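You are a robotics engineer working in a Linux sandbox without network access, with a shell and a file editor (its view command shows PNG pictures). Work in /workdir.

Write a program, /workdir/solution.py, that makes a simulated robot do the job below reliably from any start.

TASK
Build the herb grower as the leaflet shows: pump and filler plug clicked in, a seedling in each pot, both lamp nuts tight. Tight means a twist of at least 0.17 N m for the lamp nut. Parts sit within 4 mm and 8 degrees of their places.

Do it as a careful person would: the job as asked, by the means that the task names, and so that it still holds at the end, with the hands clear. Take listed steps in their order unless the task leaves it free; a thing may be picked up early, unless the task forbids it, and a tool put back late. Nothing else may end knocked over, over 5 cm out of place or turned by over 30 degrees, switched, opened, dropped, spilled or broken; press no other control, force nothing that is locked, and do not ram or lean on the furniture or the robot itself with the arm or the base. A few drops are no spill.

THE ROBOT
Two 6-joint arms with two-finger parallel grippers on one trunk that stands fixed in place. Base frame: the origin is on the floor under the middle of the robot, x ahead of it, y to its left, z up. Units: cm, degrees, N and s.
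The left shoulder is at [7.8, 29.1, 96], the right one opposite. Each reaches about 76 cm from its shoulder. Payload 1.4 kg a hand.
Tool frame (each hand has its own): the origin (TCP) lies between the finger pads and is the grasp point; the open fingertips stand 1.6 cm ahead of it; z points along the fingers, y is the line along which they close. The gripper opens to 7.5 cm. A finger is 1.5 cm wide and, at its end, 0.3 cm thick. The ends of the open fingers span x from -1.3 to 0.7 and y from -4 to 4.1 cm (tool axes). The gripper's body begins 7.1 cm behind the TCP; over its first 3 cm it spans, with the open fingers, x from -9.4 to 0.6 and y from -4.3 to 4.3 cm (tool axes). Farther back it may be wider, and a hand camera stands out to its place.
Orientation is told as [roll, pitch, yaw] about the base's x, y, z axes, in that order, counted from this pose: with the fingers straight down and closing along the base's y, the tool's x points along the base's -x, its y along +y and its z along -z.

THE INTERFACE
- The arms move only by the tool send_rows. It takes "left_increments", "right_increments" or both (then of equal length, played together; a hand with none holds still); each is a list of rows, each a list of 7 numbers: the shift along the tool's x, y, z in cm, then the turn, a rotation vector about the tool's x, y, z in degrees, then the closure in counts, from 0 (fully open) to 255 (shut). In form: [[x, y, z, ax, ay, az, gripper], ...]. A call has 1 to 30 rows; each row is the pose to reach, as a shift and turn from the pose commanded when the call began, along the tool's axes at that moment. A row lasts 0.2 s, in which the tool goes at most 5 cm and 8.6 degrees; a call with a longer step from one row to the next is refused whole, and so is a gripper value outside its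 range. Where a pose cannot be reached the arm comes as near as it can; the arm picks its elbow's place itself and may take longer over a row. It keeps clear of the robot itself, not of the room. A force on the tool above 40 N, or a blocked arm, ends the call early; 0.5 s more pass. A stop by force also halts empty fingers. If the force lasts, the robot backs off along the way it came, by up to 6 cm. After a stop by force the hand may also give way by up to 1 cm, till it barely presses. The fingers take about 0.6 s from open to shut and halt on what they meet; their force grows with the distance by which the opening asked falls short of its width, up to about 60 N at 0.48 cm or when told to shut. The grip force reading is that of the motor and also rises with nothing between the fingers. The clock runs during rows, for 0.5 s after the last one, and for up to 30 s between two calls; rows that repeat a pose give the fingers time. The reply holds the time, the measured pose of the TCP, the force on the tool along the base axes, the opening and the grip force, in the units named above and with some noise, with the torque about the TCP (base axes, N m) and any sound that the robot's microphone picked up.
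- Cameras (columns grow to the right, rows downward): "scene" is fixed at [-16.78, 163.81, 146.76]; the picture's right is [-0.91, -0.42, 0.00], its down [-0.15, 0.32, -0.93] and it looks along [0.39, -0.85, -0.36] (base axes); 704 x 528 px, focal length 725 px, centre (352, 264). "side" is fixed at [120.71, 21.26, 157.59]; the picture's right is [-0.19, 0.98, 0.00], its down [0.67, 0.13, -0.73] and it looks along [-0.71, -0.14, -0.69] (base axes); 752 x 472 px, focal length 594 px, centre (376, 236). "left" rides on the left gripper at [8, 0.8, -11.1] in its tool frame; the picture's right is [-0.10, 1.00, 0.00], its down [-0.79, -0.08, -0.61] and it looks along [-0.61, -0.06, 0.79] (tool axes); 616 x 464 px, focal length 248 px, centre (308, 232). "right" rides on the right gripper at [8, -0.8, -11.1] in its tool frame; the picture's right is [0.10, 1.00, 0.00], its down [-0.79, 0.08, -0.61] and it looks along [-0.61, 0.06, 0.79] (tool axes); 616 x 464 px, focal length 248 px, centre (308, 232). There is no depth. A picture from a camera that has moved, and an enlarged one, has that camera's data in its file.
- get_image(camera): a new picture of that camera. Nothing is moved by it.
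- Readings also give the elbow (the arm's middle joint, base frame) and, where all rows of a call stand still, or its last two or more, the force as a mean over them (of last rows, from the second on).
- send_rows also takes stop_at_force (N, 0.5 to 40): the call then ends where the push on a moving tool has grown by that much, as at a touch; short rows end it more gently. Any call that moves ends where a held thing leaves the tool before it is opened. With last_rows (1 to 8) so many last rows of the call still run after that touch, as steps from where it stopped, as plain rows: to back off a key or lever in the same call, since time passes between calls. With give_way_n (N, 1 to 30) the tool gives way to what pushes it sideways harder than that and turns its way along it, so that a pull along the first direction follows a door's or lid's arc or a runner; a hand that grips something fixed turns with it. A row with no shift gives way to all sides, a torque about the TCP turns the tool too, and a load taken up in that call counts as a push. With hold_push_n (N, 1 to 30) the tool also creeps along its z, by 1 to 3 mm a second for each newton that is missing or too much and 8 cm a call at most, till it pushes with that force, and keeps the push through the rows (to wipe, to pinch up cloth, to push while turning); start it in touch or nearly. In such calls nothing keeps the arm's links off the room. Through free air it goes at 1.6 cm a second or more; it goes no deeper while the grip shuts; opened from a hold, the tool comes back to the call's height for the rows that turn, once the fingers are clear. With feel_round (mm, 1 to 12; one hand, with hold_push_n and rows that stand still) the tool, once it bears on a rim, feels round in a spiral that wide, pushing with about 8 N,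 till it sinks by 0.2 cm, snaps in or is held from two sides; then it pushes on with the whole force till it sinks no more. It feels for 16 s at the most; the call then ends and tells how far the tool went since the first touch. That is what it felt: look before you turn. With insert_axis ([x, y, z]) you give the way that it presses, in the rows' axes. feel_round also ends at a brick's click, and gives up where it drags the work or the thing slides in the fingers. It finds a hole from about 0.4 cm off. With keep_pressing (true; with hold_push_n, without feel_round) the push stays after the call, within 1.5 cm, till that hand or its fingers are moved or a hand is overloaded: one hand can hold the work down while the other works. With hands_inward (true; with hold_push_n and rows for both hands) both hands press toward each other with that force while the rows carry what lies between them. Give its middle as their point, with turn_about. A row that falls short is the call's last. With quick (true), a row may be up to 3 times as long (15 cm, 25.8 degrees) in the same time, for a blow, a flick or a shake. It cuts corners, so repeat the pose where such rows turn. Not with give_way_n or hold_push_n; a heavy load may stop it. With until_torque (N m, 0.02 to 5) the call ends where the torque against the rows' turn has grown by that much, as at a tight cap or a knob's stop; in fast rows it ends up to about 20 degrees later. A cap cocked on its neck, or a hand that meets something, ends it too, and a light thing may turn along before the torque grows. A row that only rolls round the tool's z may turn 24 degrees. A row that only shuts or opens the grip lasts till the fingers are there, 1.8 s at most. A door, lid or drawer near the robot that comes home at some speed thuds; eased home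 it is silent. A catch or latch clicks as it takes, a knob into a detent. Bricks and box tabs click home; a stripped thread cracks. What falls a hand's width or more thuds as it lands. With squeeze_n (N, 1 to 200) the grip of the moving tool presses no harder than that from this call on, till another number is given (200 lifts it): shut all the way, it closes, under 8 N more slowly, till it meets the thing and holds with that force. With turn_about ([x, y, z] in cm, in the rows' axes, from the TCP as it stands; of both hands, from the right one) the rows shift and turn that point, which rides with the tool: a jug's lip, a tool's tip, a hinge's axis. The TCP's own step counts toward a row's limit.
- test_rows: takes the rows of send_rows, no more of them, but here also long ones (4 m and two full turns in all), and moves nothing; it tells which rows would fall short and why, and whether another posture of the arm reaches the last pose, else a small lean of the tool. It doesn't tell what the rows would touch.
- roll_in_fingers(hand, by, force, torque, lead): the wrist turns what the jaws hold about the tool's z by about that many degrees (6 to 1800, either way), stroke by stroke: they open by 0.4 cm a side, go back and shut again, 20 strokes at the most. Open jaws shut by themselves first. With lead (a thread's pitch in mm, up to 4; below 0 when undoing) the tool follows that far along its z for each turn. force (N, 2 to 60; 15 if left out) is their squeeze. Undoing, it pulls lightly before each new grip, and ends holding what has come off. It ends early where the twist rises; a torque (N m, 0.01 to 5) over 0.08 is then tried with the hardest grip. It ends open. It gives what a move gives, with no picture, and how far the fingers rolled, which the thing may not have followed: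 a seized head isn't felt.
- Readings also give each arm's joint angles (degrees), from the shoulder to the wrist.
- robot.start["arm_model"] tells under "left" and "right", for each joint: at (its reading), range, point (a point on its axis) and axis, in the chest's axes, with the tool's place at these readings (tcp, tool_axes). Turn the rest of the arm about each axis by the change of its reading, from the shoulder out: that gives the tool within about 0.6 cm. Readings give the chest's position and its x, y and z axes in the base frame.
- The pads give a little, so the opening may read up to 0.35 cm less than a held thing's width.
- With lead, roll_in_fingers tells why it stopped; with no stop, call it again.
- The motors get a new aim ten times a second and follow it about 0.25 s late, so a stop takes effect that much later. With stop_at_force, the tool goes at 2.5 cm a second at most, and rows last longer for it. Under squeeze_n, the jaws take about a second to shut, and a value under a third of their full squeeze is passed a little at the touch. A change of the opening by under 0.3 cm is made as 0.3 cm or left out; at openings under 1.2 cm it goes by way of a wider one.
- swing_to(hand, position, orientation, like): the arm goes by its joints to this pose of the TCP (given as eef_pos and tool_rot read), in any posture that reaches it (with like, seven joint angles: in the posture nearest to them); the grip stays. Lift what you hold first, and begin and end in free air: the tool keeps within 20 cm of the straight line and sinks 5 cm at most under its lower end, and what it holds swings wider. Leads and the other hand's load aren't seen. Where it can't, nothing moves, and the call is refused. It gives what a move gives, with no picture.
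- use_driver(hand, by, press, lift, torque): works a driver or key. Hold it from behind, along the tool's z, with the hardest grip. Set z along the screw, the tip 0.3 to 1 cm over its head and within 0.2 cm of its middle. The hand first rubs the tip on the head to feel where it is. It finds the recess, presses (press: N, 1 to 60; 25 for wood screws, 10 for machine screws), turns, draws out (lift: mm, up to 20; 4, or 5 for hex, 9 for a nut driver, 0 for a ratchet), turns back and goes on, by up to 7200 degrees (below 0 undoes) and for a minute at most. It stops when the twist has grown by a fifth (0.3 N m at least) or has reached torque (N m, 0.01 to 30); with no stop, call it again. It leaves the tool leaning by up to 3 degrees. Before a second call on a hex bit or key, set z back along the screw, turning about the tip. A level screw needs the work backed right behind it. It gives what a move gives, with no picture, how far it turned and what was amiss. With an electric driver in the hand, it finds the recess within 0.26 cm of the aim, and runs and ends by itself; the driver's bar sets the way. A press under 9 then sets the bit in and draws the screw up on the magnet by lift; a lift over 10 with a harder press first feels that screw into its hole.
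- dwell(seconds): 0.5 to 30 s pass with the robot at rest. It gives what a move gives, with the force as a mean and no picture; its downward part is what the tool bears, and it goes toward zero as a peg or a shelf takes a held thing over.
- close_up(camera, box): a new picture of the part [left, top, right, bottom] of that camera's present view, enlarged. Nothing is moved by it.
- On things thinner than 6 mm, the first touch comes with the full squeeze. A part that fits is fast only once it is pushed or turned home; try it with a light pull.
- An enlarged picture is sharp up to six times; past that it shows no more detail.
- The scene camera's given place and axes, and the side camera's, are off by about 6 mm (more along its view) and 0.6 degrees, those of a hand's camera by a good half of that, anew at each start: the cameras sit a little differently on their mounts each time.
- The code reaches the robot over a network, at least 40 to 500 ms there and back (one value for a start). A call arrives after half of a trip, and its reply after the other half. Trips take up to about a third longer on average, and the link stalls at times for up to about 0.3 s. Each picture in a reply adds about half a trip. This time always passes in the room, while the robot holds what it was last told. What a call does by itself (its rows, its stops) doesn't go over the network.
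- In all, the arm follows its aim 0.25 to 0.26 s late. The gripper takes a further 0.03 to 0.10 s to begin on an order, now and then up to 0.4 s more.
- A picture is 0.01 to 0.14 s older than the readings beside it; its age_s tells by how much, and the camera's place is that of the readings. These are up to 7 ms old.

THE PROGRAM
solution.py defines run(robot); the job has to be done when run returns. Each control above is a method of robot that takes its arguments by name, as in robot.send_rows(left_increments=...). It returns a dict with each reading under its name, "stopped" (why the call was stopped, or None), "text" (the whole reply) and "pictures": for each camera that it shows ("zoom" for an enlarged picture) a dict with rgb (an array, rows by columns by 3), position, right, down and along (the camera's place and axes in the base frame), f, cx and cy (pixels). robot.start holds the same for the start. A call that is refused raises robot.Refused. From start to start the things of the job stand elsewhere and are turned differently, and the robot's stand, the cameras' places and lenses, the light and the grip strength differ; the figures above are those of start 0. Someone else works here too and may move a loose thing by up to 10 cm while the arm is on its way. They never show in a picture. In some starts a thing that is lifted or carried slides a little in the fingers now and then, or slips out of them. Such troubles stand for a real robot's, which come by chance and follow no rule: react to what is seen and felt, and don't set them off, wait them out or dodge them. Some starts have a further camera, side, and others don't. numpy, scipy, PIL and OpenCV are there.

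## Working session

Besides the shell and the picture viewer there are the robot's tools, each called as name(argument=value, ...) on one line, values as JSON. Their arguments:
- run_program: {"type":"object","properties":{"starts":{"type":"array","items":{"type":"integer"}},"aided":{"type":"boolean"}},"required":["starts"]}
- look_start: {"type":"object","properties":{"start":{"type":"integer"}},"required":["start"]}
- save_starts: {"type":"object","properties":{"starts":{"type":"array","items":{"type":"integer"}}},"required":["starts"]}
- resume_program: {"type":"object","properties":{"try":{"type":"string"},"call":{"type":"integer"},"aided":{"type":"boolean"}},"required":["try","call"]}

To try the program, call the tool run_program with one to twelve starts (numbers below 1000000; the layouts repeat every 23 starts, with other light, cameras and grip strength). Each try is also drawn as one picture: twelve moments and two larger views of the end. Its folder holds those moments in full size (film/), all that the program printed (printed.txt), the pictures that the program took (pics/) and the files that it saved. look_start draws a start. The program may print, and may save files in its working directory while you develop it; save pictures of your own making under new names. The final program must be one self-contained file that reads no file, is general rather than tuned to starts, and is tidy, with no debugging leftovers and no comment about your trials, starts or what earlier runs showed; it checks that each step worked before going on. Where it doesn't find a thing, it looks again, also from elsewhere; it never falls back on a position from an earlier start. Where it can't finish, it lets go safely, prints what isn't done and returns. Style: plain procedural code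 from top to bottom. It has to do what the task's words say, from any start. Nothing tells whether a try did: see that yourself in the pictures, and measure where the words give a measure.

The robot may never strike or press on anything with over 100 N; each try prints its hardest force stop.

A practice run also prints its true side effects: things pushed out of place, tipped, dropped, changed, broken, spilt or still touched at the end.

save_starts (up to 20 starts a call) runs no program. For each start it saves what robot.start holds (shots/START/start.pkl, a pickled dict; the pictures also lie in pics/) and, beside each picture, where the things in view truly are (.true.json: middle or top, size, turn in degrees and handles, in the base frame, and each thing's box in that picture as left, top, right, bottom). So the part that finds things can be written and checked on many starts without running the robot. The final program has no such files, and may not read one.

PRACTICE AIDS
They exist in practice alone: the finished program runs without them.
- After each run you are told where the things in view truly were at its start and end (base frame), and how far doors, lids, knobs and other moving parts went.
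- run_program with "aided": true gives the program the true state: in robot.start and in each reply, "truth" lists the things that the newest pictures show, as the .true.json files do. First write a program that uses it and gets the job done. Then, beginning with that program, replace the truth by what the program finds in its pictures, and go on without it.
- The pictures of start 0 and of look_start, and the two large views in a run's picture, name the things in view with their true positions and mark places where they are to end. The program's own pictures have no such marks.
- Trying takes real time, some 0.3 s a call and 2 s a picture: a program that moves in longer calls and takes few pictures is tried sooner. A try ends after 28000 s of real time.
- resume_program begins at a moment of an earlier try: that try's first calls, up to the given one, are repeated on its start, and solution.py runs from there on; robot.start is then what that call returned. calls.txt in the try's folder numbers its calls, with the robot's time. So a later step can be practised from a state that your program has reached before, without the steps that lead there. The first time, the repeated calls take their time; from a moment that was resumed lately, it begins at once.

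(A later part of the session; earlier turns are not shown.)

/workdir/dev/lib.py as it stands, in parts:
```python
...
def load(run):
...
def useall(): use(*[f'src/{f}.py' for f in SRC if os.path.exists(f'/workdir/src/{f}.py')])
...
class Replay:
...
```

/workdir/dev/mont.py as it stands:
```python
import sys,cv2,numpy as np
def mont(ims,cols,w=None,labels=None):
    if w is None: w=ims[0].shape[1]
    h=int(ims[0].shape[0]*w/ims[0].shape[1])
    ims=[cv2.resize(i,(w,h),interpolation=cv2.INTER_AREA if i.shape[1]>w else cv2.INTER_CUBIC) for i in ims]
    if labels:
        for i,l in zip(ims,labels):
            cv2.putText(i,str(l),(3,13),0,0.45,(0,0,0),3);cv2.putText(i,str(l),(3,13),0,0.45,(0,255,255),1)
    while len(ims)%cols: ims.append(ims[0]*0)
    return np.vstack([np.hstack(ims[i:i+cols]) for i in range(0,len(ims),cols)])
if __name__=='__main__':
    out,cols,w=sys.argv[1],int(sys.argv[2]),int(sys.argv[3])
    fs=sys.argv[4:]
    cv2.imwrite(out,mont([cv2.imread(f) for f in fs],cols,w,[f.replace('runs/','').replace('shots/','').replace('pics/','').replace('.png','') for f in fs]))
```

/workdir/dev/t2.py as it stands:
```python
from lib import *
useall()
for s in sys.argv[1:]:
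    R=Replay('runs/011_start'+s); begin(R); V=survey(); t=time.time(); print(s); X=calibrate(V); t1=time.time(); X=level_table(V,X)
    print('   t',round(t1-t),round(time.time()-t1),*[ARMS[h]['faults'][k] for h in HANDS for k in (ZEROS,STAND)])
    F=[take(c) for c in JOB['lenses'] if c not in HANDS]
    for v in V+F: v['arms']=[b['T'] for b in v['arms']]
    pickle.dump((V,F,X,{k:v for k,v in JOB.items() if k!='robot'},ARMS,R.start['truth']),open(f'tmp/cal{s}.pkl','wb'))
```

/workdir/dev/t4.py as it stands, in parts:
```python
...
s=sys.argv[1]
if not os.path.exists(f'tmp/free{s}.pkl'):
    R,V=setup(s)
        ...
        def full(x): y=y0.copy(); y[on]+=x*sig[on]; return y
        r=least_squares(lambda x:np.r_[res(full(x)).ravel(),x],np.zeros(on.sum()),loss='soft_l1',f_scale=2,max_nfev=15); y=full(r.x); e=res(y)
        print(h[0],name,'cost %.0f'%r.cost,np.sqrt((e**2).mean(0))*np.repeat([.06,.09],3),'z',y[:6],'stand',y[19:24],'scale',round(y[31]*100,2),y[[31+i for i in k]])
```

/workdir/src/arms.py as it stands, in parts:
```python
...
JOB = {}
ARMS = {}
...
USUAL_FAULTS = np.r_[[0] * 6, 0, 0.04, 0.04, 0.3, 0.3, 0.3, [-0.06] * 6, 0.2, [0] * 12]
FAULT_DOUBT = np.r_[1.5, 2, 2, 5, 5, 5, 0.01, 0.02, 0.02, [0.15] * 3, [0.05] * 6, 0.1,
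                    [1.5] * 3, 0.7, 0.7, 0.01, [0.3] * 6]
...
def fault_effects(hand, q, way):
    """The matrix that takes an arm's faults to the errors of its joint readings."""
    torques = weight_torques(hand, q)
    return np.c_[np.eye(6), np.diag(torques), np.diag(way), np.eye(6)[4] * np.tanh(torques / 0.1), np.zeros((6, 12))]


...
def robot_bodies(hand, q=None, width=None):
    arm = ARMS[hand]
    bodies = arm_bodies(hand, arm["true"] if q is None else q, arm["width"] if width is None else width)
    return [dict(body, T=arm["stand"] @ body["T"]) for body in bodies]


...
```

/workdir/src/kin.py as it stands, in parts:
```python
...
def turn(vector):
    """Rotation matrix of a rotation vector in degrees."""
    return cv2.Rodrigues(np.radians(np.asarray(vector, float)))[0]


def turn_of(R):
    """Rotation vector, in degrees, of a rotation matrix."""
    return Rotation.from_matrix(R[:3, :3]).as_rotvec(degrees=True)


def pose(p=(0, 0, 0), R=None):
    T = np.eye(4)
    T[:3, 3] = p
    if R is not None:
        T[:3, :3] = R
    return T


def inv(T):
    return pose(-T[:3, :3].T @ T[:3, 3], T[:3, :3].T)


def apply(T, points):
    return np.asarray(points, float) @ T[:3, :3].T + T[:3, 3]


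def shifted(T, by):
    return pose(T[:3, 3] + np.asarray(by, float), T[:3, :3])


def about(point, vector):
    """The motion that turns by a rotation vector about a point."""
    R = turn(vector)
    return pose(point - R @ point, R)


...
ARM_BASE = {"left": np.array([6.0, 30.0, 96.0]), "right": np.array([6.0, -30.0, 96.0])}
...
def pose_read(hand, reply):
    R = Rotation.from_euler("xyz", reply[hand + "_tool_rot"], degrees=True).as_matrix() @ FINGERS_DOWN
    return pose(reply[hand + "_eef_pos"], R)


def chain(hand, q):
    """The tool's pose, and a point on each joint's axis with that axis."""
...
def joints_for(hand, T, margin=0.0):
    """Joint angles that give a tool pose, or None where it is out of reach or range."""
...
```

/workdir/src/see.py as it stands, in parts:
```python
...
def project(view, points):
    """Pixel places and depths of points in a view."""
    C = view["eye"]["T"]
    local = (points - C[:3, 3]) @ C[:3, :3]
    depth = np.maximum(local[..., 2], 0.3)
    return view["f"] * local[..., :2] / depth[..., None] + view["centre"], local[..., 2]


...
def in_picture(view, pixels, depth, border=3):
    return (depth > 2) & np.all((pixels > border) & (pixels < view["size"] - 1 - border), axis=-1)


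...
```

```bash
cd /workdir; cat > dev/t5.py <<'E'
from lib import *
useall()
D=pickle.load(open('tmp/free3.pkl','rb'))
d=[x for x in D if x[0]=='right']; h='right'
f=USUAL_FAULTS.copy(); f[:6]=[-.7,.2,.13,5.24,-.46,1.02]; f[25:]=[-.17,-.02,-.28,-.27,.25,.23]
for i,(_,q,way,C,M) in enumerate(d):
    T=chain(h,q+fault_effects(h,q,way)@f)[0]@M@pose(f[25:28],turn(f[28:31]))
    print(i,q.round(),(C-T)[:3,3],turn_of(C[:3,:3]@T[:3,:3].T))
E
python dev/t5.py | sed -n '1,4p;12,34p'
```

```text
0 [ 31.   5. 135. -22. -27. -48.] [ 0.95 -0.06 -0.21] [-0.02  0.33 -0.06]
1 [ 24.  -8. 133.  14.  -1. -65.] [0.84 0.01 0.02] [0.03 0.25 0.12]
2 [ 17.  25.  84.  65.  17. -52.] [ 0.92 -0.06 -0.03] [0.11 0.13 0.24]
3 [  0.  36.  66.  74. -16. -95.] [ 0.81 -0.03 -0.38] [-0.14  0.03  0.1 ]
11 [-42.   7. 117.  62.  51.  85.] [ 0.8  -0.56 -0.1 ] [ 0.12  0.32 -0.06]
12 [ -3.  15. 127. -22.  53.  69.] [ 1.24 -0.3  -0.38] [0.13 0.5  0.11]
13 [ 24.  23.  65.  56. -26.  74.] [ 1.28 -0.3   0.06] [-0.09  0.36  0.05]
14 [ 5. 20. 82. 53. -0. -0.] [ 1.01 -0.18 -0.06] [0.09 0.26 0.12]
15 [-15.  35.  56.  79.  16. -18.] [ 0.8  -0.32 -0.12] [ 0.11  0.18 -0.06]
16 [19. 46. 42. 73. 12.  6.] [ 0.1  -0.38 -0.19] [-0.03  0.72 -0.02]
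17 [ 23.  40.  70.  37.  11. -30.] [ 0.88 -0.13 -0.2 ] [ 0.02  0.27 -0.  ]
18 [ 20.  34.  74.  45.   0. -30.] [ 0.93 -0.08 -0.15] [-0.    0.33  0.1 ]
19 [  1.  54.  34.  78.   1. -13.] [-0.23 -0.84 -0.03] [ 0.06  1.14 -0.3 ]
20 [ 11.  15. 102.  33.   8.  -7.] [ 1.04 -0.23 -0.05] [0.13 0.21 0.12]
21 [-1. 36. 74. 43.  7. 63.] [ 1.11 -0.36 -0.19] [0.14 0.36 0.16]
22 [  7.  57.  33.  71.  -1. -78.] [-0.   -0.48 -0.62] [-0.42  1.16 -0.4 ]
23 [ 11.  50.  41.  64.   2. -37.] [-0.   -0.46 -0.28] [-0.11  0.79 -0.21]
24 [ 40.  56.  30.  73. -10.   2.] [-0.37 -0.28 -0.2 ] [-0.37  1.04 -0.25]
25 [ 23.  42.  65.  50. -37. -36.] [ 0.82 -0.28 -0.16] [0.16 0.58 0.21]
26 [ 40.  55.  35.  68. -19.  17.] [-0.01 -0.5  -0.07] [-0.18  0.73 -0.39]
27 [28. 33. 72. 46.  6. 10.] [ 1.02 -0.13 -0.12] [0.09 0.3  0.09]
28 [30. 33. 70. 58. -7. 18.] [ 1.09 -0.27 -0.02] [0.3  0.4  0.04]
29 [ 26. -12. 139.  11. -21.  -1.] [ 0.85 -0.18  0.08] [0.09 0.57 0.16]
30 [  0.  14. 106.  27.  17.  -5.] [ 0.97 -0.2  -0.16] [0.06 0.06 0.26]
31 [ 38.  55.  44.  47. -22. -63.] [ 0.04 -0.11 -0.31] [-0.19  0.68  0.03]
32 [  5.  37.  59.  57.   8. -12.] [ 0.68 -0.28 -0.22] [0.01 0.46 0.04]
33 [ 17.  13. 110.  14.   1.  32.] [ 1.09 -0.28 -0.15] [0.07 0.32 0.04]
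```

```bash
cd /workdir; cat > dev/t5.py <<'E'
from lib import *
useall()
D=pickle.load(open('tmp/free3.pkl','rb'))
d=[x for x in D if x[0]=='right'][15:]; h='right'
L,P=load('runs/007_start3'); P=[p for p in P if p['f']<250 and p['cam']==h]
f=USUAL_FAULTS.copy(); f[:6]=[-.7,.2,.13,5.24,-.46,1.02]; f[25:]=[-.17,-.02,-.28,-.27,.25,.23]
o=[]
for i,((_,q,way,C,M),p) in enumerate(zip(d,P)):
    T=chain(h,q+fault_effects(h,q,way)@f)[0]@M@pose(f[25:28],turn(f[28:31]))
    o.append((q[2].round(),i,q.round(),C[:3,3].round(),(C-T)[:3,3],turn_of(C[:3,:3]@T[:3,:3].T),(pose_read(h,p['read'])-p['cmd'][h])[:3,3],p['read'][h+'_ft_force']))
for x in sorted(o,key=lambda x:x[0])[:20]: print(*x[1:])
E
python dev/t5.py
```

```text
9 [ 40.  56.  30.  73. -10.   2.] [ 38.  -8. 103.] [-0.37 -0.28 -0.2 ] [-0.37  1.04 -0.25] [ 0.07 -0.02 -0.03] [3.9, 4.1, 1.3]
7 [  7.  57.  33.  71.  -1. -78.] [ 53. -13. 101.] [-0.   -0.48 -0.62] [-0.42  1.16 -0.4 ] [-0.01 -0.05  0.02] [-8.2, -2.0, -1.5]
4 [  1.  54.  34.  78.   1. -13.] [ 43. -29. 103.] [-0.23 -0.84 -0.03] [ 0.06  1.14 -0.3 ] [-0.05  0.1   0.17] [-7.2, -0.8, -2.9]
11 [ 40.  55.  35.  68. -19.  17.] [ 41. -10. 103.] [-0.01 -0.5  -0.07] [-0.18  0.73 -0.39] [ 0.01 -0.09  0.15] [5.7, 4.3, 1.4]
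34 [ -1.  47.  36.  74.   2. -55.] [ 47. -22. 108.] [-0.   -0.28 -0.3 ] [-0.15  0.84 -0.08] [0.02 0.18 0.21] [6.3, 0.2, 2.2]
8 [ 11.  50.  41.  64.   2. -37.] [ 45. -17. 103.] [-0.   -0.46 -0.28] [-0.11  0.79 -0.21] [ 0.01 -0.18 -0.4 ] [1.9, 1.1, 0.1]
1 [19. 46. 42. 73. 12.  6.] [ 41. -21. 105.] [ 0.1  -0.38 -0.19] [-0.03  0.72 -0.02] [-0.19  0.01  0.13] [-4.5, -1.8, -2.2]
16 [ 38.  55.  44.  47. -22. -63.] [42.  7. 94.] [ 0.04 -0.11 -0.31] [-0.19  0.68  0.03] [ 0.   -0.04  0.13] [-6.1, -6.1, -1.8]
27 [-7. 43. 50. 64. 11. 31.] [ 45. -42. 103.] [ 0.39 -0.63 -0.17] [ 0.15  0.61 -0.11] [-0.04 -0.07  0.39] [-5.6, 1.0, -2.5]
22 [  8.  44.  52.  73. -17. -28.] [ 41. -23. 103.] [ 0.28 -0.28 -0.16] [-0.15  0.7  -0.06] [-0.04  0.1   0.17] [3.7, 0.6, 1.7]
28 [ 25.  48.  52.  68. -35. -43.] [ 40. -12.  98.] [ 0.2  -0.32 -0.08] [-0.06  0.55  0.35] [0.06 0.13 0.26] [-6.8, -3.4, -1.2]
0 [-15.  35.  56.  79.  16. -18.] [ 37. -34. 110.] [ 0.8  -0.32 -0.12] [ 0.11  0.18 -0.06] [ 0.07 -0.12 -0.06] [-4.2, 1.1, -2.2]
17 [  5.  37.  59.  57.   8. -12.] [ 42. -26. 103.] [ 0.68 -0.28 -0.22] [0.01 0.46 0.04] [ 0.17  0.06 -0.24] [2.0, 0.0, 0.6]
32 [ 22.  39.  59.  59.   7. -22.] [ 39. -14. 103.] [ 0.64 -0.16 -0.17] [-0.02  0.37  0.11] [-0.09  0.01  0.17] [-4.5, -1.1, -2.7]
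25 [ 5. 37. 62. 60. 24. 23.] [ 44. -31. 101.] [ 0.79 -0.24 -0.23] [0.16 0.5  0.09] [-0.05 -0.    0.17] [-2.7, 0.6, -1.8]
10 [ 23.  42.  65.  50. -37. -36.] [ 42. -14.  95.] [ 0.82 -0.28 -0.16] [0.16 0.58 0.21] [-0.12  0.22 -0.32] [-2.7, -0.8, -0.5]
2 [ 23.  40.  70.  37.  11. -30.] [ 41. -10.  97.] [ 0.88 -0.13 -0.2 ] [ 0.02  0.27 -0.  ] [ 0.03 -0.09 -0.42] [2.5, 1.1, 0.0]
13 [30. 33. 70. 58. -7. 18.] [ 39. -19. 104.] [ 1.09 -0.27 -0.02] [0.3  0.4  0.04] [-0.03  0.01 -0.4 ] [-3.7, -2.9, -1.4]
12 [28. 33. 72. 46.  6. 10.] [ 40. -16. 100.] [ 1.02 -0.13 -0.12] [0.09 0.3  0.09] [-0.07 -0.07 -0.26] [4.9, 1.7, 1.1]
23 [-6. 38. 72. 59. 42. 45.] [ 43. -39.  94.] [ 1.03 -0.28 -0.27] [0.17 0.28 0.07] [-0.08  0.15 -0.22] [4.4, -1.2, 0.7]
```

```bash
cd /workdir; cat > dev/t5.py <<'E'
from lib import *
useall()
D=pickle.load(open('tmp/free3.pkl','rb')); F=pickle.load(open('runs/007_start3/free.pkl','rb'))
A=np.array([x[3][:3,3] for x in D[30:]]); B=F[:,:3,3]; r=Rotation.from_matrix([f[:3,:3]@x[3][:3,:3].T for f,x in zip(F,D[30:])]).mean(); sc=np.sqrt(((B-B.mean(0))**2).sum()/((A-A.mean(0))**2).sum())
print(sc,r.as_rotvec(degrees=True),B.mean(0)-A.mean(0),(r.apply(A-A.mean(0))*sc+B.mean(0)-B).std(0))
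h='right'; o=[]
for _,q,way,C,M in [x for x in D if x[0]==h]:
    C=pose(r.apply(C[:3,3]-A.mean(0))*sc+B.mean(0),r.as_matrix()@C[:3,:3])
    T=C@inv(M@pose([-.17,-.02,-.28],turn([-.27,.25,.23]))); T0=chain(h,q)[0]; Z=turn([0,0,-q[0]])
    qt=joints_for(h,T,-30)
    o.append((q[2],q.round(),round(q[1:4].sum()),Z@(T-T0)[:3,3],Z@turn_of(T[:3,:3]@T0[:3,:3].T),None if qt is None else qt-q))
for x in sorted(o,key=lambda x:x[0])[::1]:
    if x[0]>95 or np.random.rand()<.5: print(*x[1:])
E
python dev/t5.py
```

```text
0.9889797422228074 [ 0.09 -1.26  0.48] [0.77 0.5  0.16] [0.05 0.03 0.05]
[  1.  54.  34.  78.   1. -13.] 167 [-1.73 -0.67 -0.57] [-0.53  6.27  0.4 ] [ -0.58   6.37 -10.98  10.88  -0.37   1.06]
[ 40.  55.  35.  68. -19.  17.] 158 [-1.65 -1.24 -0.87] [-0.93  6.45  0.07] [-1.1   4.89 -7.9   8.95 -0.56  1.52]
[ -1.  47.  36.  74.   2. -55.] 158 [-1.5  -0.14 -1.33] [-0.83  6.01  0.63] [ 0.08  4.52 -6.68  8.19 -0.6   0.79]
[19. 46. 42. 73. 12.  6.] 161 [-1.34 -0.73 -0.94] [-0.92  5.82  0.44] [-0.54  4.81 -7.23  8.48 -0.64  1.24]
[ 38.  55.  44.  47. -22. -63.] 146 [-1.41 -1.07 -1.87] [-1.08  6.61  0.5 ] [-0.9   4.49 -6.76  8.15 -0.26  1.92]
[-7. 43. 50. 64. 11. 31.] 157 [-0.99 -0.2  -1.05] [-0.52  5.66  0.32] [-0.07  5.01 -7.54  8.3  -0.36  0.55]
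[ 25.  48.  52.  68. -35. -43.] 168 [-1.08 -0.77 -0.4 ] [-0.53  6.21  0.92] [-0.72  4.26 -6.74  7.51 -0.28  2.08]
[  0.  36.  66.  74. -16. -95.] 176 [-0.63  0.24 -0.73] [-0.28  5.31  0.97] [ 0.4   4.58 -6.17  6.74 -0.24  0.6 ]
[ 23.  40.  70.  37.  11. -30.] 147 [-0.33 -1.06 -1.5 ] [-1.29  5.5   0.33] [-0.85  5.25 -7.75  8.33 -0.56  1.72]
[30. 33. 70. 58. -7. 18.] 160 [-0.43 -1.22 -0.75] [-0.62  5.69  0.59] [-1.32  5.12 -7.11  7.43 -0.08  2.05]
[ 20.  34.  74.  45.   0. -30.] 153 [-0.36 -0.71 -1.19] [-1.06  5.57  0.74] [-0.55  5.16 -7.23  7.63 -0.45  1.62]
[-1. 36. 74. 43.  7. 63.] 153 [-0.24  0.14 -1.2 ] [-0.6   5.46  0.68] [ 0.3   5.11 -7.49  7.92 -0.38  0.59]
[ 5. 20. 82. 53. -0. -0.] 155 [-0.29 -0.11 -0.96] [-0.8   5.48  0.77] [ 0.13  4.69 -5.48  6.27 -0.49  0.89]
[ 17.  25.  84.  65.  17. -52.] 173 [-0.16 -0.6  -0.47] [-0.97  4.79  0.94] [-0.45  4.57 -5.78  6.44 -0.88  1.52]
[   8.   29.   87.   72.  -60. -106.] 189 [ 0.15  0.1  -0.12] [0.01 5.95 0.38] [ 0.15  4.76 -6.56  7.35 -0.03  0.45]
[ 22.  14.  95.  43.  -7. -55.] 152 [-0.33 -0.9  -1.29] [-1.17  5.68  0.57] [-0.92  4.39 -4.58  5.6  -0.47  1.88]
[-1. 22. 96. 35. 32. 15.] 152 [-0.03  0.07 -1.02] [-1.13  5.41  0.31] [ 0.49  4.7  -5.96  6.85 -1.08  0.34]
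[-56.  13.  97.  72. -11. -14.] 182 [-1.15  1.32  0.01] [0.73 5.68 0.88] [ 2.08  2.75 -2.12  5.24  0.93 -1.14]
[-14.  20.  99.  38.  33.  24.] 158 [-0.16  0.5  -0.98] [-0.55  5.16  0.46] [ 0.92  4.34 -4.77  5.43 -0.64 -0.31]
[  1.  13. 100.  37.   9. -35.] 150 [-0.13 -0.14 -1.23] [-0.85  5.33  0.29] [ 0.12  4.46 -4.69  5.63 -0.67  0.54]
[ 19.  19. 100.  22. -11.  17.] 142 [-0.09 -0.81 -1.29] [-0.96  5.74  0.47] [-0.84  4.43 -5.32  6.3  -0.06  1.68]
[ 11.  15. 102.  33.   8.  -7.] 150 [-0.13 -0.56 -1.08] [-0.99  5.29  0.39] [-0.45  4.53 -5.08  6.   -0.52  1.22]
[-23.  20. 105.  28.  40.  42.] 153 [-0.16  0.94 -1.18] [-0.44  5.04  0.32] [ 1.51  3.91 -4.08  4.46 -0.84 -1.19]
[  0.  14. 106.  27.  17.  -5.] 147 [-0.11  0.05 -1.23] [-1.01  4.86  0.64] [ 0.43  4.16 -4.35  5.27 -0.75  0.71]
[ -1.  14. 108.  17.   9. -22.] 139 [-0.03  0.01 -1.62] [-0.99  5.55  0.31] [ 0.35  4.5  -4.83  5.98 -0.79  0.58]
[-57.  21. 108.  29.  61.  94.] 158 [-0.71  1.73 -1.54] [0.14 5.32 0.12] [ 2.61  2.1  -0.14 -0.9  -0.66 -4.89]
[ 17.  13. 110.  14.   1.  32.] 137 [ 0.03 -0.73 -1.66] [-1.02  5.63  0.23] [-0.74  4.55 -4.77  5.85 -0.18  1.42]
[-42.   7. 117.  62.  51.  85.] 186 [-0.5   1.36 -0.24] [0.2  4.56 0.48] [ 2.66  2.36 -1.54  1.08  0.56 -3.4 ]
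[ 18.  13. 118.   5.  20. -13.] 136 [ 0.19 -0.8  -1.67] [-1.04  5.35 -0.16] [-0.8   4.5  -4.87  6.13 -0.39  1.26]
[-49.  -3. 123.  15.  -8.  -8.] 135 [-0.87  1.4  -1.81] [-0.23  6.31  0.48] [ 2.59  3.44 -2.42  5.52 -1.47 -1.53]
[ -3.  15. 127. -22.  53.  69.] 121 [ 1.08  0.1  -2.04] [-0.71  4.84 -0.43] [ 0.44  4.52 -4.89  5.34 -1.1   0.16]
[ 24.  -8. 133.  14.  -1. -65.] 140 [-0.07 -0.8  -1.81] [-1.38  5.48  0.49] [-1.09  4.75 -3.07  3.74 -0.18  2.12]
[ 31.   5. 135. -22. -27. -48.] 118 [ 0.32 -1.24 -2.3 ] [-1.34  6.11 -0.05] [-1.7   4.43 -3.69  4.32  0.7   2.31]
[ 26. -12. 139.  11. -21.  -1.] 138 [-0.11 -0.82 -1.37] [-0.91  6.09  0.66] [-1.44  4.98 -3.11  3.35  0.56  2.42]
```

```bash
cd /workdir; cat > dev/t6.py <<'E'
from lib import *
useall()
from scipy.optimize import least_squares
def jac(h,q):
    T,p,ax=chain(h,q); return np.r_[np.cross(ax,T[:3,3]-p).T/100,ax.T]
for s,h in (('3','right'),('3','left'),('0','right')):
    D=pickle.load(open(f'tmp/free{s}.pkl','rb'))
    d=[x for x in D if x[0]==h]; E=[fault_effects(h,x[1],x[2]) for x in d]
    def res(y,mode):
        f=y[:31]; e=y[31:]; out=[]
        for (_,q,way,C,M),Ef in zip(d,E):
            qt=q+Ef@f; dq=0
            for it in range(1 if mode!='true' else 4):
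                J=jac(h,q if mode!='true' else qt+dq); J[3:]*=np.exp(e[5]); J=J[:3] if mode=='pos' else J
                dq=np.degrees(J.T@np.linalg.solve(J@J.T+(0.05*np.exp(e[4]))**2*np.eye(len(J)),np.r_[e[1:4]/100,0,0,0][:len(J)]))
            T=chain(h,qt+dq)[0]
            T=T@M@pose(f[25:28],turn(f[28:31])); T=shifted(about(ARM_BASE[h],f[22:25]),f[19:22])@T; T[:3,3]+=e[0]*(T[:3,3]-[40,0,90])
            out.append(np.r_[(T-C)[:3,3]/.06,turn_of(T[:3,:3]@C[:3,:3].T)/.09])
        return np.array(out)
    for name in ('read','true','pos'):
        sig=np.r_[FAULT_DOUBT,0.03,2,2,2,1,1]; y0=np.r_[USUAL_FAULTS,0,1,0,0,0,0]
        r=least_squares(lambda x:np.r_[res(y0+x*sig,name).ravel(),x],np.zeros(len(sig)),loss='soft_l1',f_scale=2,max_nfev=25); y=y0+r.x*sig; e=res(y,name)
        print(s,h[0],name,'cost %.0f'%r.cost,np.sqrt((e**2).mean(0))*np.repeat([.06,.09],3),'z',y[:6],'stand',y[19:24],'scale',round(y[31]*100,2),'shift',y[32:35],'lam,w',round(.05*np.exp(y[35]),3),round(np.exp(y[36]),2))
E
OMP_NUM_THREADS=1 python dev/t6.py
```

```text
3 r read cost 425 [0.17 0.14 0.12 0.11 0.24 0.15] z [-0.63  0.33 -0.72  6.26 -0.47  1.02] stand [-1.43  0.18  0.01  0.08 -0.14] scale 1.63 shift [ 2.53  0.06 -0.43] lam,w 0.033 5.31
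3 r true cost 437 [0.18 0.13 0.13 0.12 0.24 0.15] z [-0.63  0.08 -0.44  5.92 -0.47  1.01] stand [-0.11  0.47 -1.93  0.07  0.26] scale 1.57 shift [ 1.16 -0.3   1.7 ] lam,w 0.049 5.86
3 r pos cost 519 [0.28 0.13 0.09 0.12 0.23 0.16] z [-0.59  0.91 -2.19  6.89 -0.49  1.03] stand [ 0.59 -0.16 -0.51  0.1   0.25] scale 0.26 shift [-0.07 -0.05  0.04] lam,w 0.035 1.0
3 l read cost 114 [0.04 0.08 0.04 0.08 0.07 0.09] z [ 0.23  0.64  0.06  0.85 -3.15 -2.75] stand [-0.73 -0.5   0.88  0.02 -0.29] scale 0.89 shift [ 0.51  0.59 -0.75] lam,w 0.024 1.44
3 l true cost 115 [0.04 0.08 0.04 0.08 0.07 0.09] z [ 0.24  0.76  0.13  0.63 -3.13 -2.77] stand [-0.05  0.1  -0.29 -0.03 -0.26] scale 0.8 shift [-0.22 -0.01  0.57] lam,w 0.059 0.36
3 l pos cost 111 [0.04 0.08 0.04 0.08 0.07 0.09] z [ 0.27  0.67  0.06  0.67 -3.13 -2.74] stand [-0.24  0.15  0.17 -0.01 -0.27] scale 0.76 shift [-0.04 -0.07  0.02] lam,w 0.046 1.0
0 r read cost 98 [0.04 0.06 0.04 0.07 0.07 0.1 ] z [ 0.48  0.    0.39  0.35 -2.15  2.38] stand [-0.03  0.15 -0.33 -0.09  0.24] scale 0.08 shift [-0.15 -0.14  0.67] lam,w 0.104 0.63
0 r true cost 98 [0.04 0.06 0.04 0.07 0.07 0.1 ] z [ 0.48  0.01  0.41  0.34 -2.15  2.37] stand [-0.05  0.16 -0.3  -0.09  0.24] scale 0.08 shift [-0.13 -0.15  0.65] lam,w 0.109 0.65
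0 r pos cost 101 [0.04 0.07 0.04 0.07 0.07 0.1 ] z [ 0.47 -0.09  0.26  0.66 -2.16  2.39] stand [-0.17  0.03  0.07 -0.07  0.23] scale -0.01 shift [ 0.   -0.01  0.08] lam,w 0.066 1.0
```

```bash
cd /workdir; cat > dev/t6.py <<'E'
from lib import *
useall()
from scipy.optimize import least_squares
s,h='3','right'
D=pickle.load(open(f'tmp/free{s}.pkl','rb'))
d=[x for x in D if x[0]==h]; E=[fault_effects(h,x[1],x[2]) for x in d]
def res(f):
    out=[]
    for (_,q,way,C,M),Ef in zip(d,E):
        T=shifted(about(ARM_BASE[h],f[22:25]),f[19:22])@chain(h,q+Ef@f)[0]; C=C.copy(); C[:3,3]-=0.007*(C[:3,3]-[40,0,90])
        U=C@inv(M@pose(f[25:28],turn(f[28:31])))
        Z=turn([0,0,-q[0]])
        out.append(np.r_[Z@(U-T)[:3,3]/.06,Z@turn_of(U[:3,:3]@T[:3,:3].T)/.09])
    return np.array(out)
ok=np.array([x[1][2]>75 for x in d])
r=least_squares(lambda x:np.r_[res(USUAL_FAULTS+x*FAULT_DOUBT)[ok].ravel(),x],np.zeros(31),loss='soft_l1',f_scale=2,max_nfev=25); y=USUAL_FAULTS+r.x*FAULT_DOUBT; e=res(y)*np.repeat([.06,.09],3)
print(y,e[ok].std(0))
for i in np.argsort([x[1][2] for x in d])[:27]: print(i,d[i][1].round(),d[i][2].round().astype(int),chain(h,d[i][1])[0][:3,3].round(),e[i])
E
OMP_NUM_THREADS=1 python dev/t6.py
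```

```text
[-0.63  1.02 -0.99  5.61 -0.5   1.03 -0.    0.02  0.03  0.45  0.31  0.3  -0.09 -0.06 -0.01 -0.03 -0.06 -0.06  0.16  0.71 -0.06 -0.05  0.06  0.32 -0.   -0.23 -0.08 -0.27 -0.33  0.28  0.27] [0.06 0.09 0.06 0.09 0.11 0.12]
24 [ 40.  56.  30.  73. -10.   2.] [ 1  1 -1  1 -1  1] [48.  1. 95.] [-1.18  0.6  -0.24  0.13  0.97 -0.28]
22 [  7.  57.  33.  71.  -1. -78.] [ 1  1 -1  1 -1 -1] [ 61. -19.  93.] [-1.16 -0.35 -0.42 -0.3   1.05 -0.42]
19 [  1.  54.  34.  78.   1. -13.] [-1  1 -1  1  1  1] [ 55. -28.  94.] [-1.27 -0.63  0.02  0.    0.99 -0.4 ]
26 [ 40.  55.  35.  68. -19.  17.] [ 1  1 -1  1  1  1] [51. -1. 94.] [-1.03  0.21 -0.04  0.09  0.59 -0.42]
49 [ -1.  47.  36.  74.   2. -55.] [-1  1 -1  1 -1 -1] [ 58. -27. 100.] [-1.   -0.18 -0.19 -0.19  0.66 -0.17]
23 [ 11.  50.  41.  64.   2. -37.] [ 1 -1  1 -1  1  1] [ 58. -17.  96.] [-1.02 -0.17 -0.15 -0.07  0.6  -0.22]
16 [19. 46. 42. 73. 12.  6.] [ 1  1 -1 -1 -1  1] [ 51. -12.  97.] [-0.93  0.08 -0.12 -0.02  0.58 -0.04]
31 [ 38.  55.  44.  47. -22. -63.] [ 1  1 -1  1 -1 -1] [55.  5. 92.] [-0.75  0.34 -0.19  0.11  0.56  0.02]
42 [-7. 43. 50. 64. 11. 31.] [ 1  1 -1  1 -1  1] [ 57. -35.  96.] [-0.6  -0.3  -0.05 -0.02  0.38 -0.16]
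43 [ 25.  48.  52.  68. -35. -43.] [ 1  1  1  1 -1 -1] [ 53. -16.  92.] [-0.64  0.13  0.06  0.07  0.34  0.28]
37 [  8.  44.  52.  73. -17. -28.] [-1  1 -1  1 -1 -1] [ 52. -27.  94.] [-0.73 -0.03 -0.07 -0.1   0.58 -0.19]
15 [-15.  35.  56.  79.  16. -18.] [0 0 0 0 0 0] [ 48. -35. 100.] [-0.13 -0.01 -0.01  0.04  0.01 -0.11]
47 [ 22.  39.  59.  59.   7. -22.] [-1  1 -1  1  1 -1] [50. -9. 95.] [-0.3   0.01 -0.08 -0.08  0.2   0.01]
32 [  5.  37.  59.  57.   8. -12.] [-1 -1  1  1  1  1] [ 55. -23.  97.] [-0.28 -0.06 -0.08 -0.07  0.15 -0.06]
40 [ 5. 37. 62. 60. 24. 23.] [-1  1 -1  1  1 -1] [ 53. -20.  96.] [-0.25  0.02 -0.08  0.04  0.25 -0.02]
9 [-55.  37.  63.  72.  30.  68.] [-1  1 -1  1  1 -1] [ 35. -64.  95.] [-0.11  0.12 -0.07  0.21  0.27 -0.13]
13 [ 24.  23.  65.  56. -26.  74.] [ 1  1 -1  1 -1  1] [ 54. -21. 110.] [ 0.06 -0.15 -0.02 -0.12  0.06  0.04]
25 [ 23.  42.  65.  50. -37. -36.] [-1 -1  1 -1 -1 -1] [ 55. -18.  92.] [-0.15 -0.13 -0.04  0.26  0.3   0.08]
3 [  0.  36.  66.  74. -16. -95.] [-1  1 -1  1 -1 -1] [ 51. -30.  94.] [-0.16  0.07 -0.17 -0.08 -0.13 -0.02]
17 [ 23.  40.  70.  37.  11. -30.] [ 1 -1  1 -1 -1 -1] [53. -4. 92.] [-0.06 -0.07  0.   -0.08  0.04 -0.03]
28 [30. 33. 70. 58. -7. 18.] [ 1 -1 -1  1 -1  1] [ 47. -10.  95.] [-0.   -0.14  0.05  0.23  0.05  0.01]
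27 [28. 33. 72. 46.  6. 10.] [-1 -1  1 -1  1 -1] [50. -6. 95.] [ 0.03 -0.1   0.03 -0.02 -0.   -0.02]
38 [-6. 38. 72. 59. 42. 45.] [-1 -1  1 -1  1  1] [ 51. -26.  91.] [-0.    0.03  0.03  0.04  0.03 -0.03]
18 [ 20.  34.  74.  45.   0. -30.] [-1 -1  1  1 -1 -1] [ 52. -11.  93.] [ 0.02 -0.03  0.01 -0.05  0.05 -0.  ]
21 [-1. 36. 74. 43.  7. 63.] [-1  1 -1  1 -1  1] [ 58. -33.  92.] [-0.05 -0.01  0.    0.03  0.05  0.04]
14 [ 5. 20. 82. 53. -0. -0.] [-1 -1  1 -1  1 -1] [ 48. -26.  98.] [ 0.03  0.08  0.01  0.01 -0.04  0.01]
2 [ 17.  25.  84.  65.  17. -52.] [-1  1 -1  1  1  1] [ 40. -11.  95.] [ 0.   -0.01 -0.01 -0.   -0.05  0.16]
```

```bash
cd /workdir
(OMP_NUM_THREADS=1 python dev/t2.py 0 3 4 5 8 12 > tmp/a.txt 2>&1 & OMP_NUM_THREADS=1 python dev/t2.py 14 16 17 19 20 21 > tmp/b.txt 2>&1; wait); cat tmp/a.txt tmp/b.txt | grep table
cat >> dev/lib.py <<'E'
def loadcal(s):
    import __main__ as m
    V,F,X,J,A,truth=pickle.load(open(f'/workdir/tmp/cal{s}.pkl','rb')); m.JOB.clear(); m.JOB.update(J); m.ARMS.update(A)
    B=m.robot_bodies('left')+m.robot_bodies('right')
    for v in V+F: v['arms']=[dict(b,T=T) for b,T in zip(B,v['arms'])]
    return V,F,X,truth
E
cat > dev/t7.py <<'E'
from lib import *
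useall()
tiles=[]
for s in (0,3,4,5,8,12,14,16,17,19,20,21):
    V,F,X,truth=loadcal(s); out=[]
    c=np.array([t['centre'] for t in truth]); P=(c[:,None]+np.random.randn(len(c),1500,3)*[2,2,1]).reshape(-1,3)
    for cam in JOB['lenses']:
        S=[];O=[]
        for v in V+F:
            if v['camera']==cam:
                for pts,L in ((JOB['wood'],S),(P,O)):
                    px,d=project(v,pts); ok=in_picture(v,px,d); px=px[ok].astype(int); px=px[~v['hidden'][px[:,1],px[:,0]]]; L.append(cv2.GaussianBlur(v['rgb'],(0,0),.8)[px[:,1],px[:,0]])
        t=np.median(np.vstack(S),0); out.append(f"{cam[:2]} {t.astype(int)} {np.std([np.median(a[:,1]) for a in S if len(a)>50]):.0f}")
        if s in (0,3,4,5,8,12) and cam!='side':
            o=np.vstack(O)/t*[170,135,85]; l=np.log(o+12); im=np.full((200,400,3),230,np.uint8)
            x=np.clip((l[:,1]-l[:,0])*100+80,0,199).astype(int); y=np.clip(100-(l[:,2]-l[:,1])*100,0,199).astype(int); im[y,x]=np.clip(o[:,::-1],0,255)
            x=np.clip(200+(l.mean(1)-2.4)*60,200,399).astype(int); y=np.clip(100-(l[:,2]-l[:,0])*70,0,199).astype(int); im[y,x]=np.clip(o[:,::-1],0,255)
            im[100]=0; im[:100,80]=0; im[:,0]=0; im[0]=0; im[:,200]=128; tiles.append(im)
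    print(s,*out)
cv2.imwrite('tmp/g.png',np.vstack([np.hstack(tiles[i:i+3]) for i in range(0,18,3)]))
E
rm -f tmp/g.png; OMP_NUM_THREADS=1 python dev/t7.py
```

```text
   table 73.7 [61.19  8.78 73.43] 2483 4068 0.099
   table 73.9 [60.87 -0.23 73.13] 2051 3635 0.097
   table 73.5 [61.83  8.92 73.57] 2365 3955 0.099
   table 75.1 [62.66 25.07 73.46] 1223 2185 0.091
   table 72.6 [63.42  5.42 72.61] 2182 4026 0.095
   table 72.3 [61.78  5.73 72.96] 2319 4002 0.093
   table 74.5 [60.72  3.46 73.13] 2013 3880 0.104
   table 72.6 [64.03  8.35 73.23] 2157 3925 0.098
   table 73.3 [61.5   3.37 73.18] 2419 4196 0.102
   table 72.6 [65.06  2.14 72.9 ] 2240 3731 0.1
   table 74.2 [62.66  2.46 72.81] 2173 4114 0.099
   table 73.1 [62.51 11.91 72.73] 1911 3835 0.095
0 sc [189 157 109] 0 ri [184 152  99] 12 le [210 176 119] 10 si [215 175 115] 0
3 sc [212 172 116] 0 ri [202 173 120] 13 le [254 239 160] 10 si [200 160 104] 0
4 sc [203 174 126] 0 ri [178 156 111] 9 le [205 174 120] 9 si [209 181 125] 0
5 sc [204 162 106] 0 ri [192 161 107] 9 le [185 157 108] 12 si [200 155  96] 0
8 sc [192 168 122] 0 ri [199 171 119] 13 le [198 166 124] 11 si [230 193 134] 0
12 sc [213 177 122] 0 ri [203 172 119] 11 le [201 174 118] 10 si [186 154  98] 0
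14 sc [222 184 122] 0 ri [208 174 118] 13 le [205 171 115] 9 si [198 165 109] 0
16 sc [189 161 110] 0 ri [193 162 106] 8 le [199 164 104] 9 si [200 169 111] 0
17 sc [210 181 126] 0 ri [193 161 108] 8 le [193 161 108] 12 si [194 162 107] 0
19 sc [198 172 124] 0 ri [189 164 114] 11 le [210 180 126] 9 si [212 182 130] 0
20 sc [188 158 109] 0 ri [201 167 113] 9 le [195 167 118] 11 si [207 168 110] 0
21 sc [218 195 139] 0 ri [190 165 118] 11 le [173 151 103] 17 si [191 152 100] 0
```

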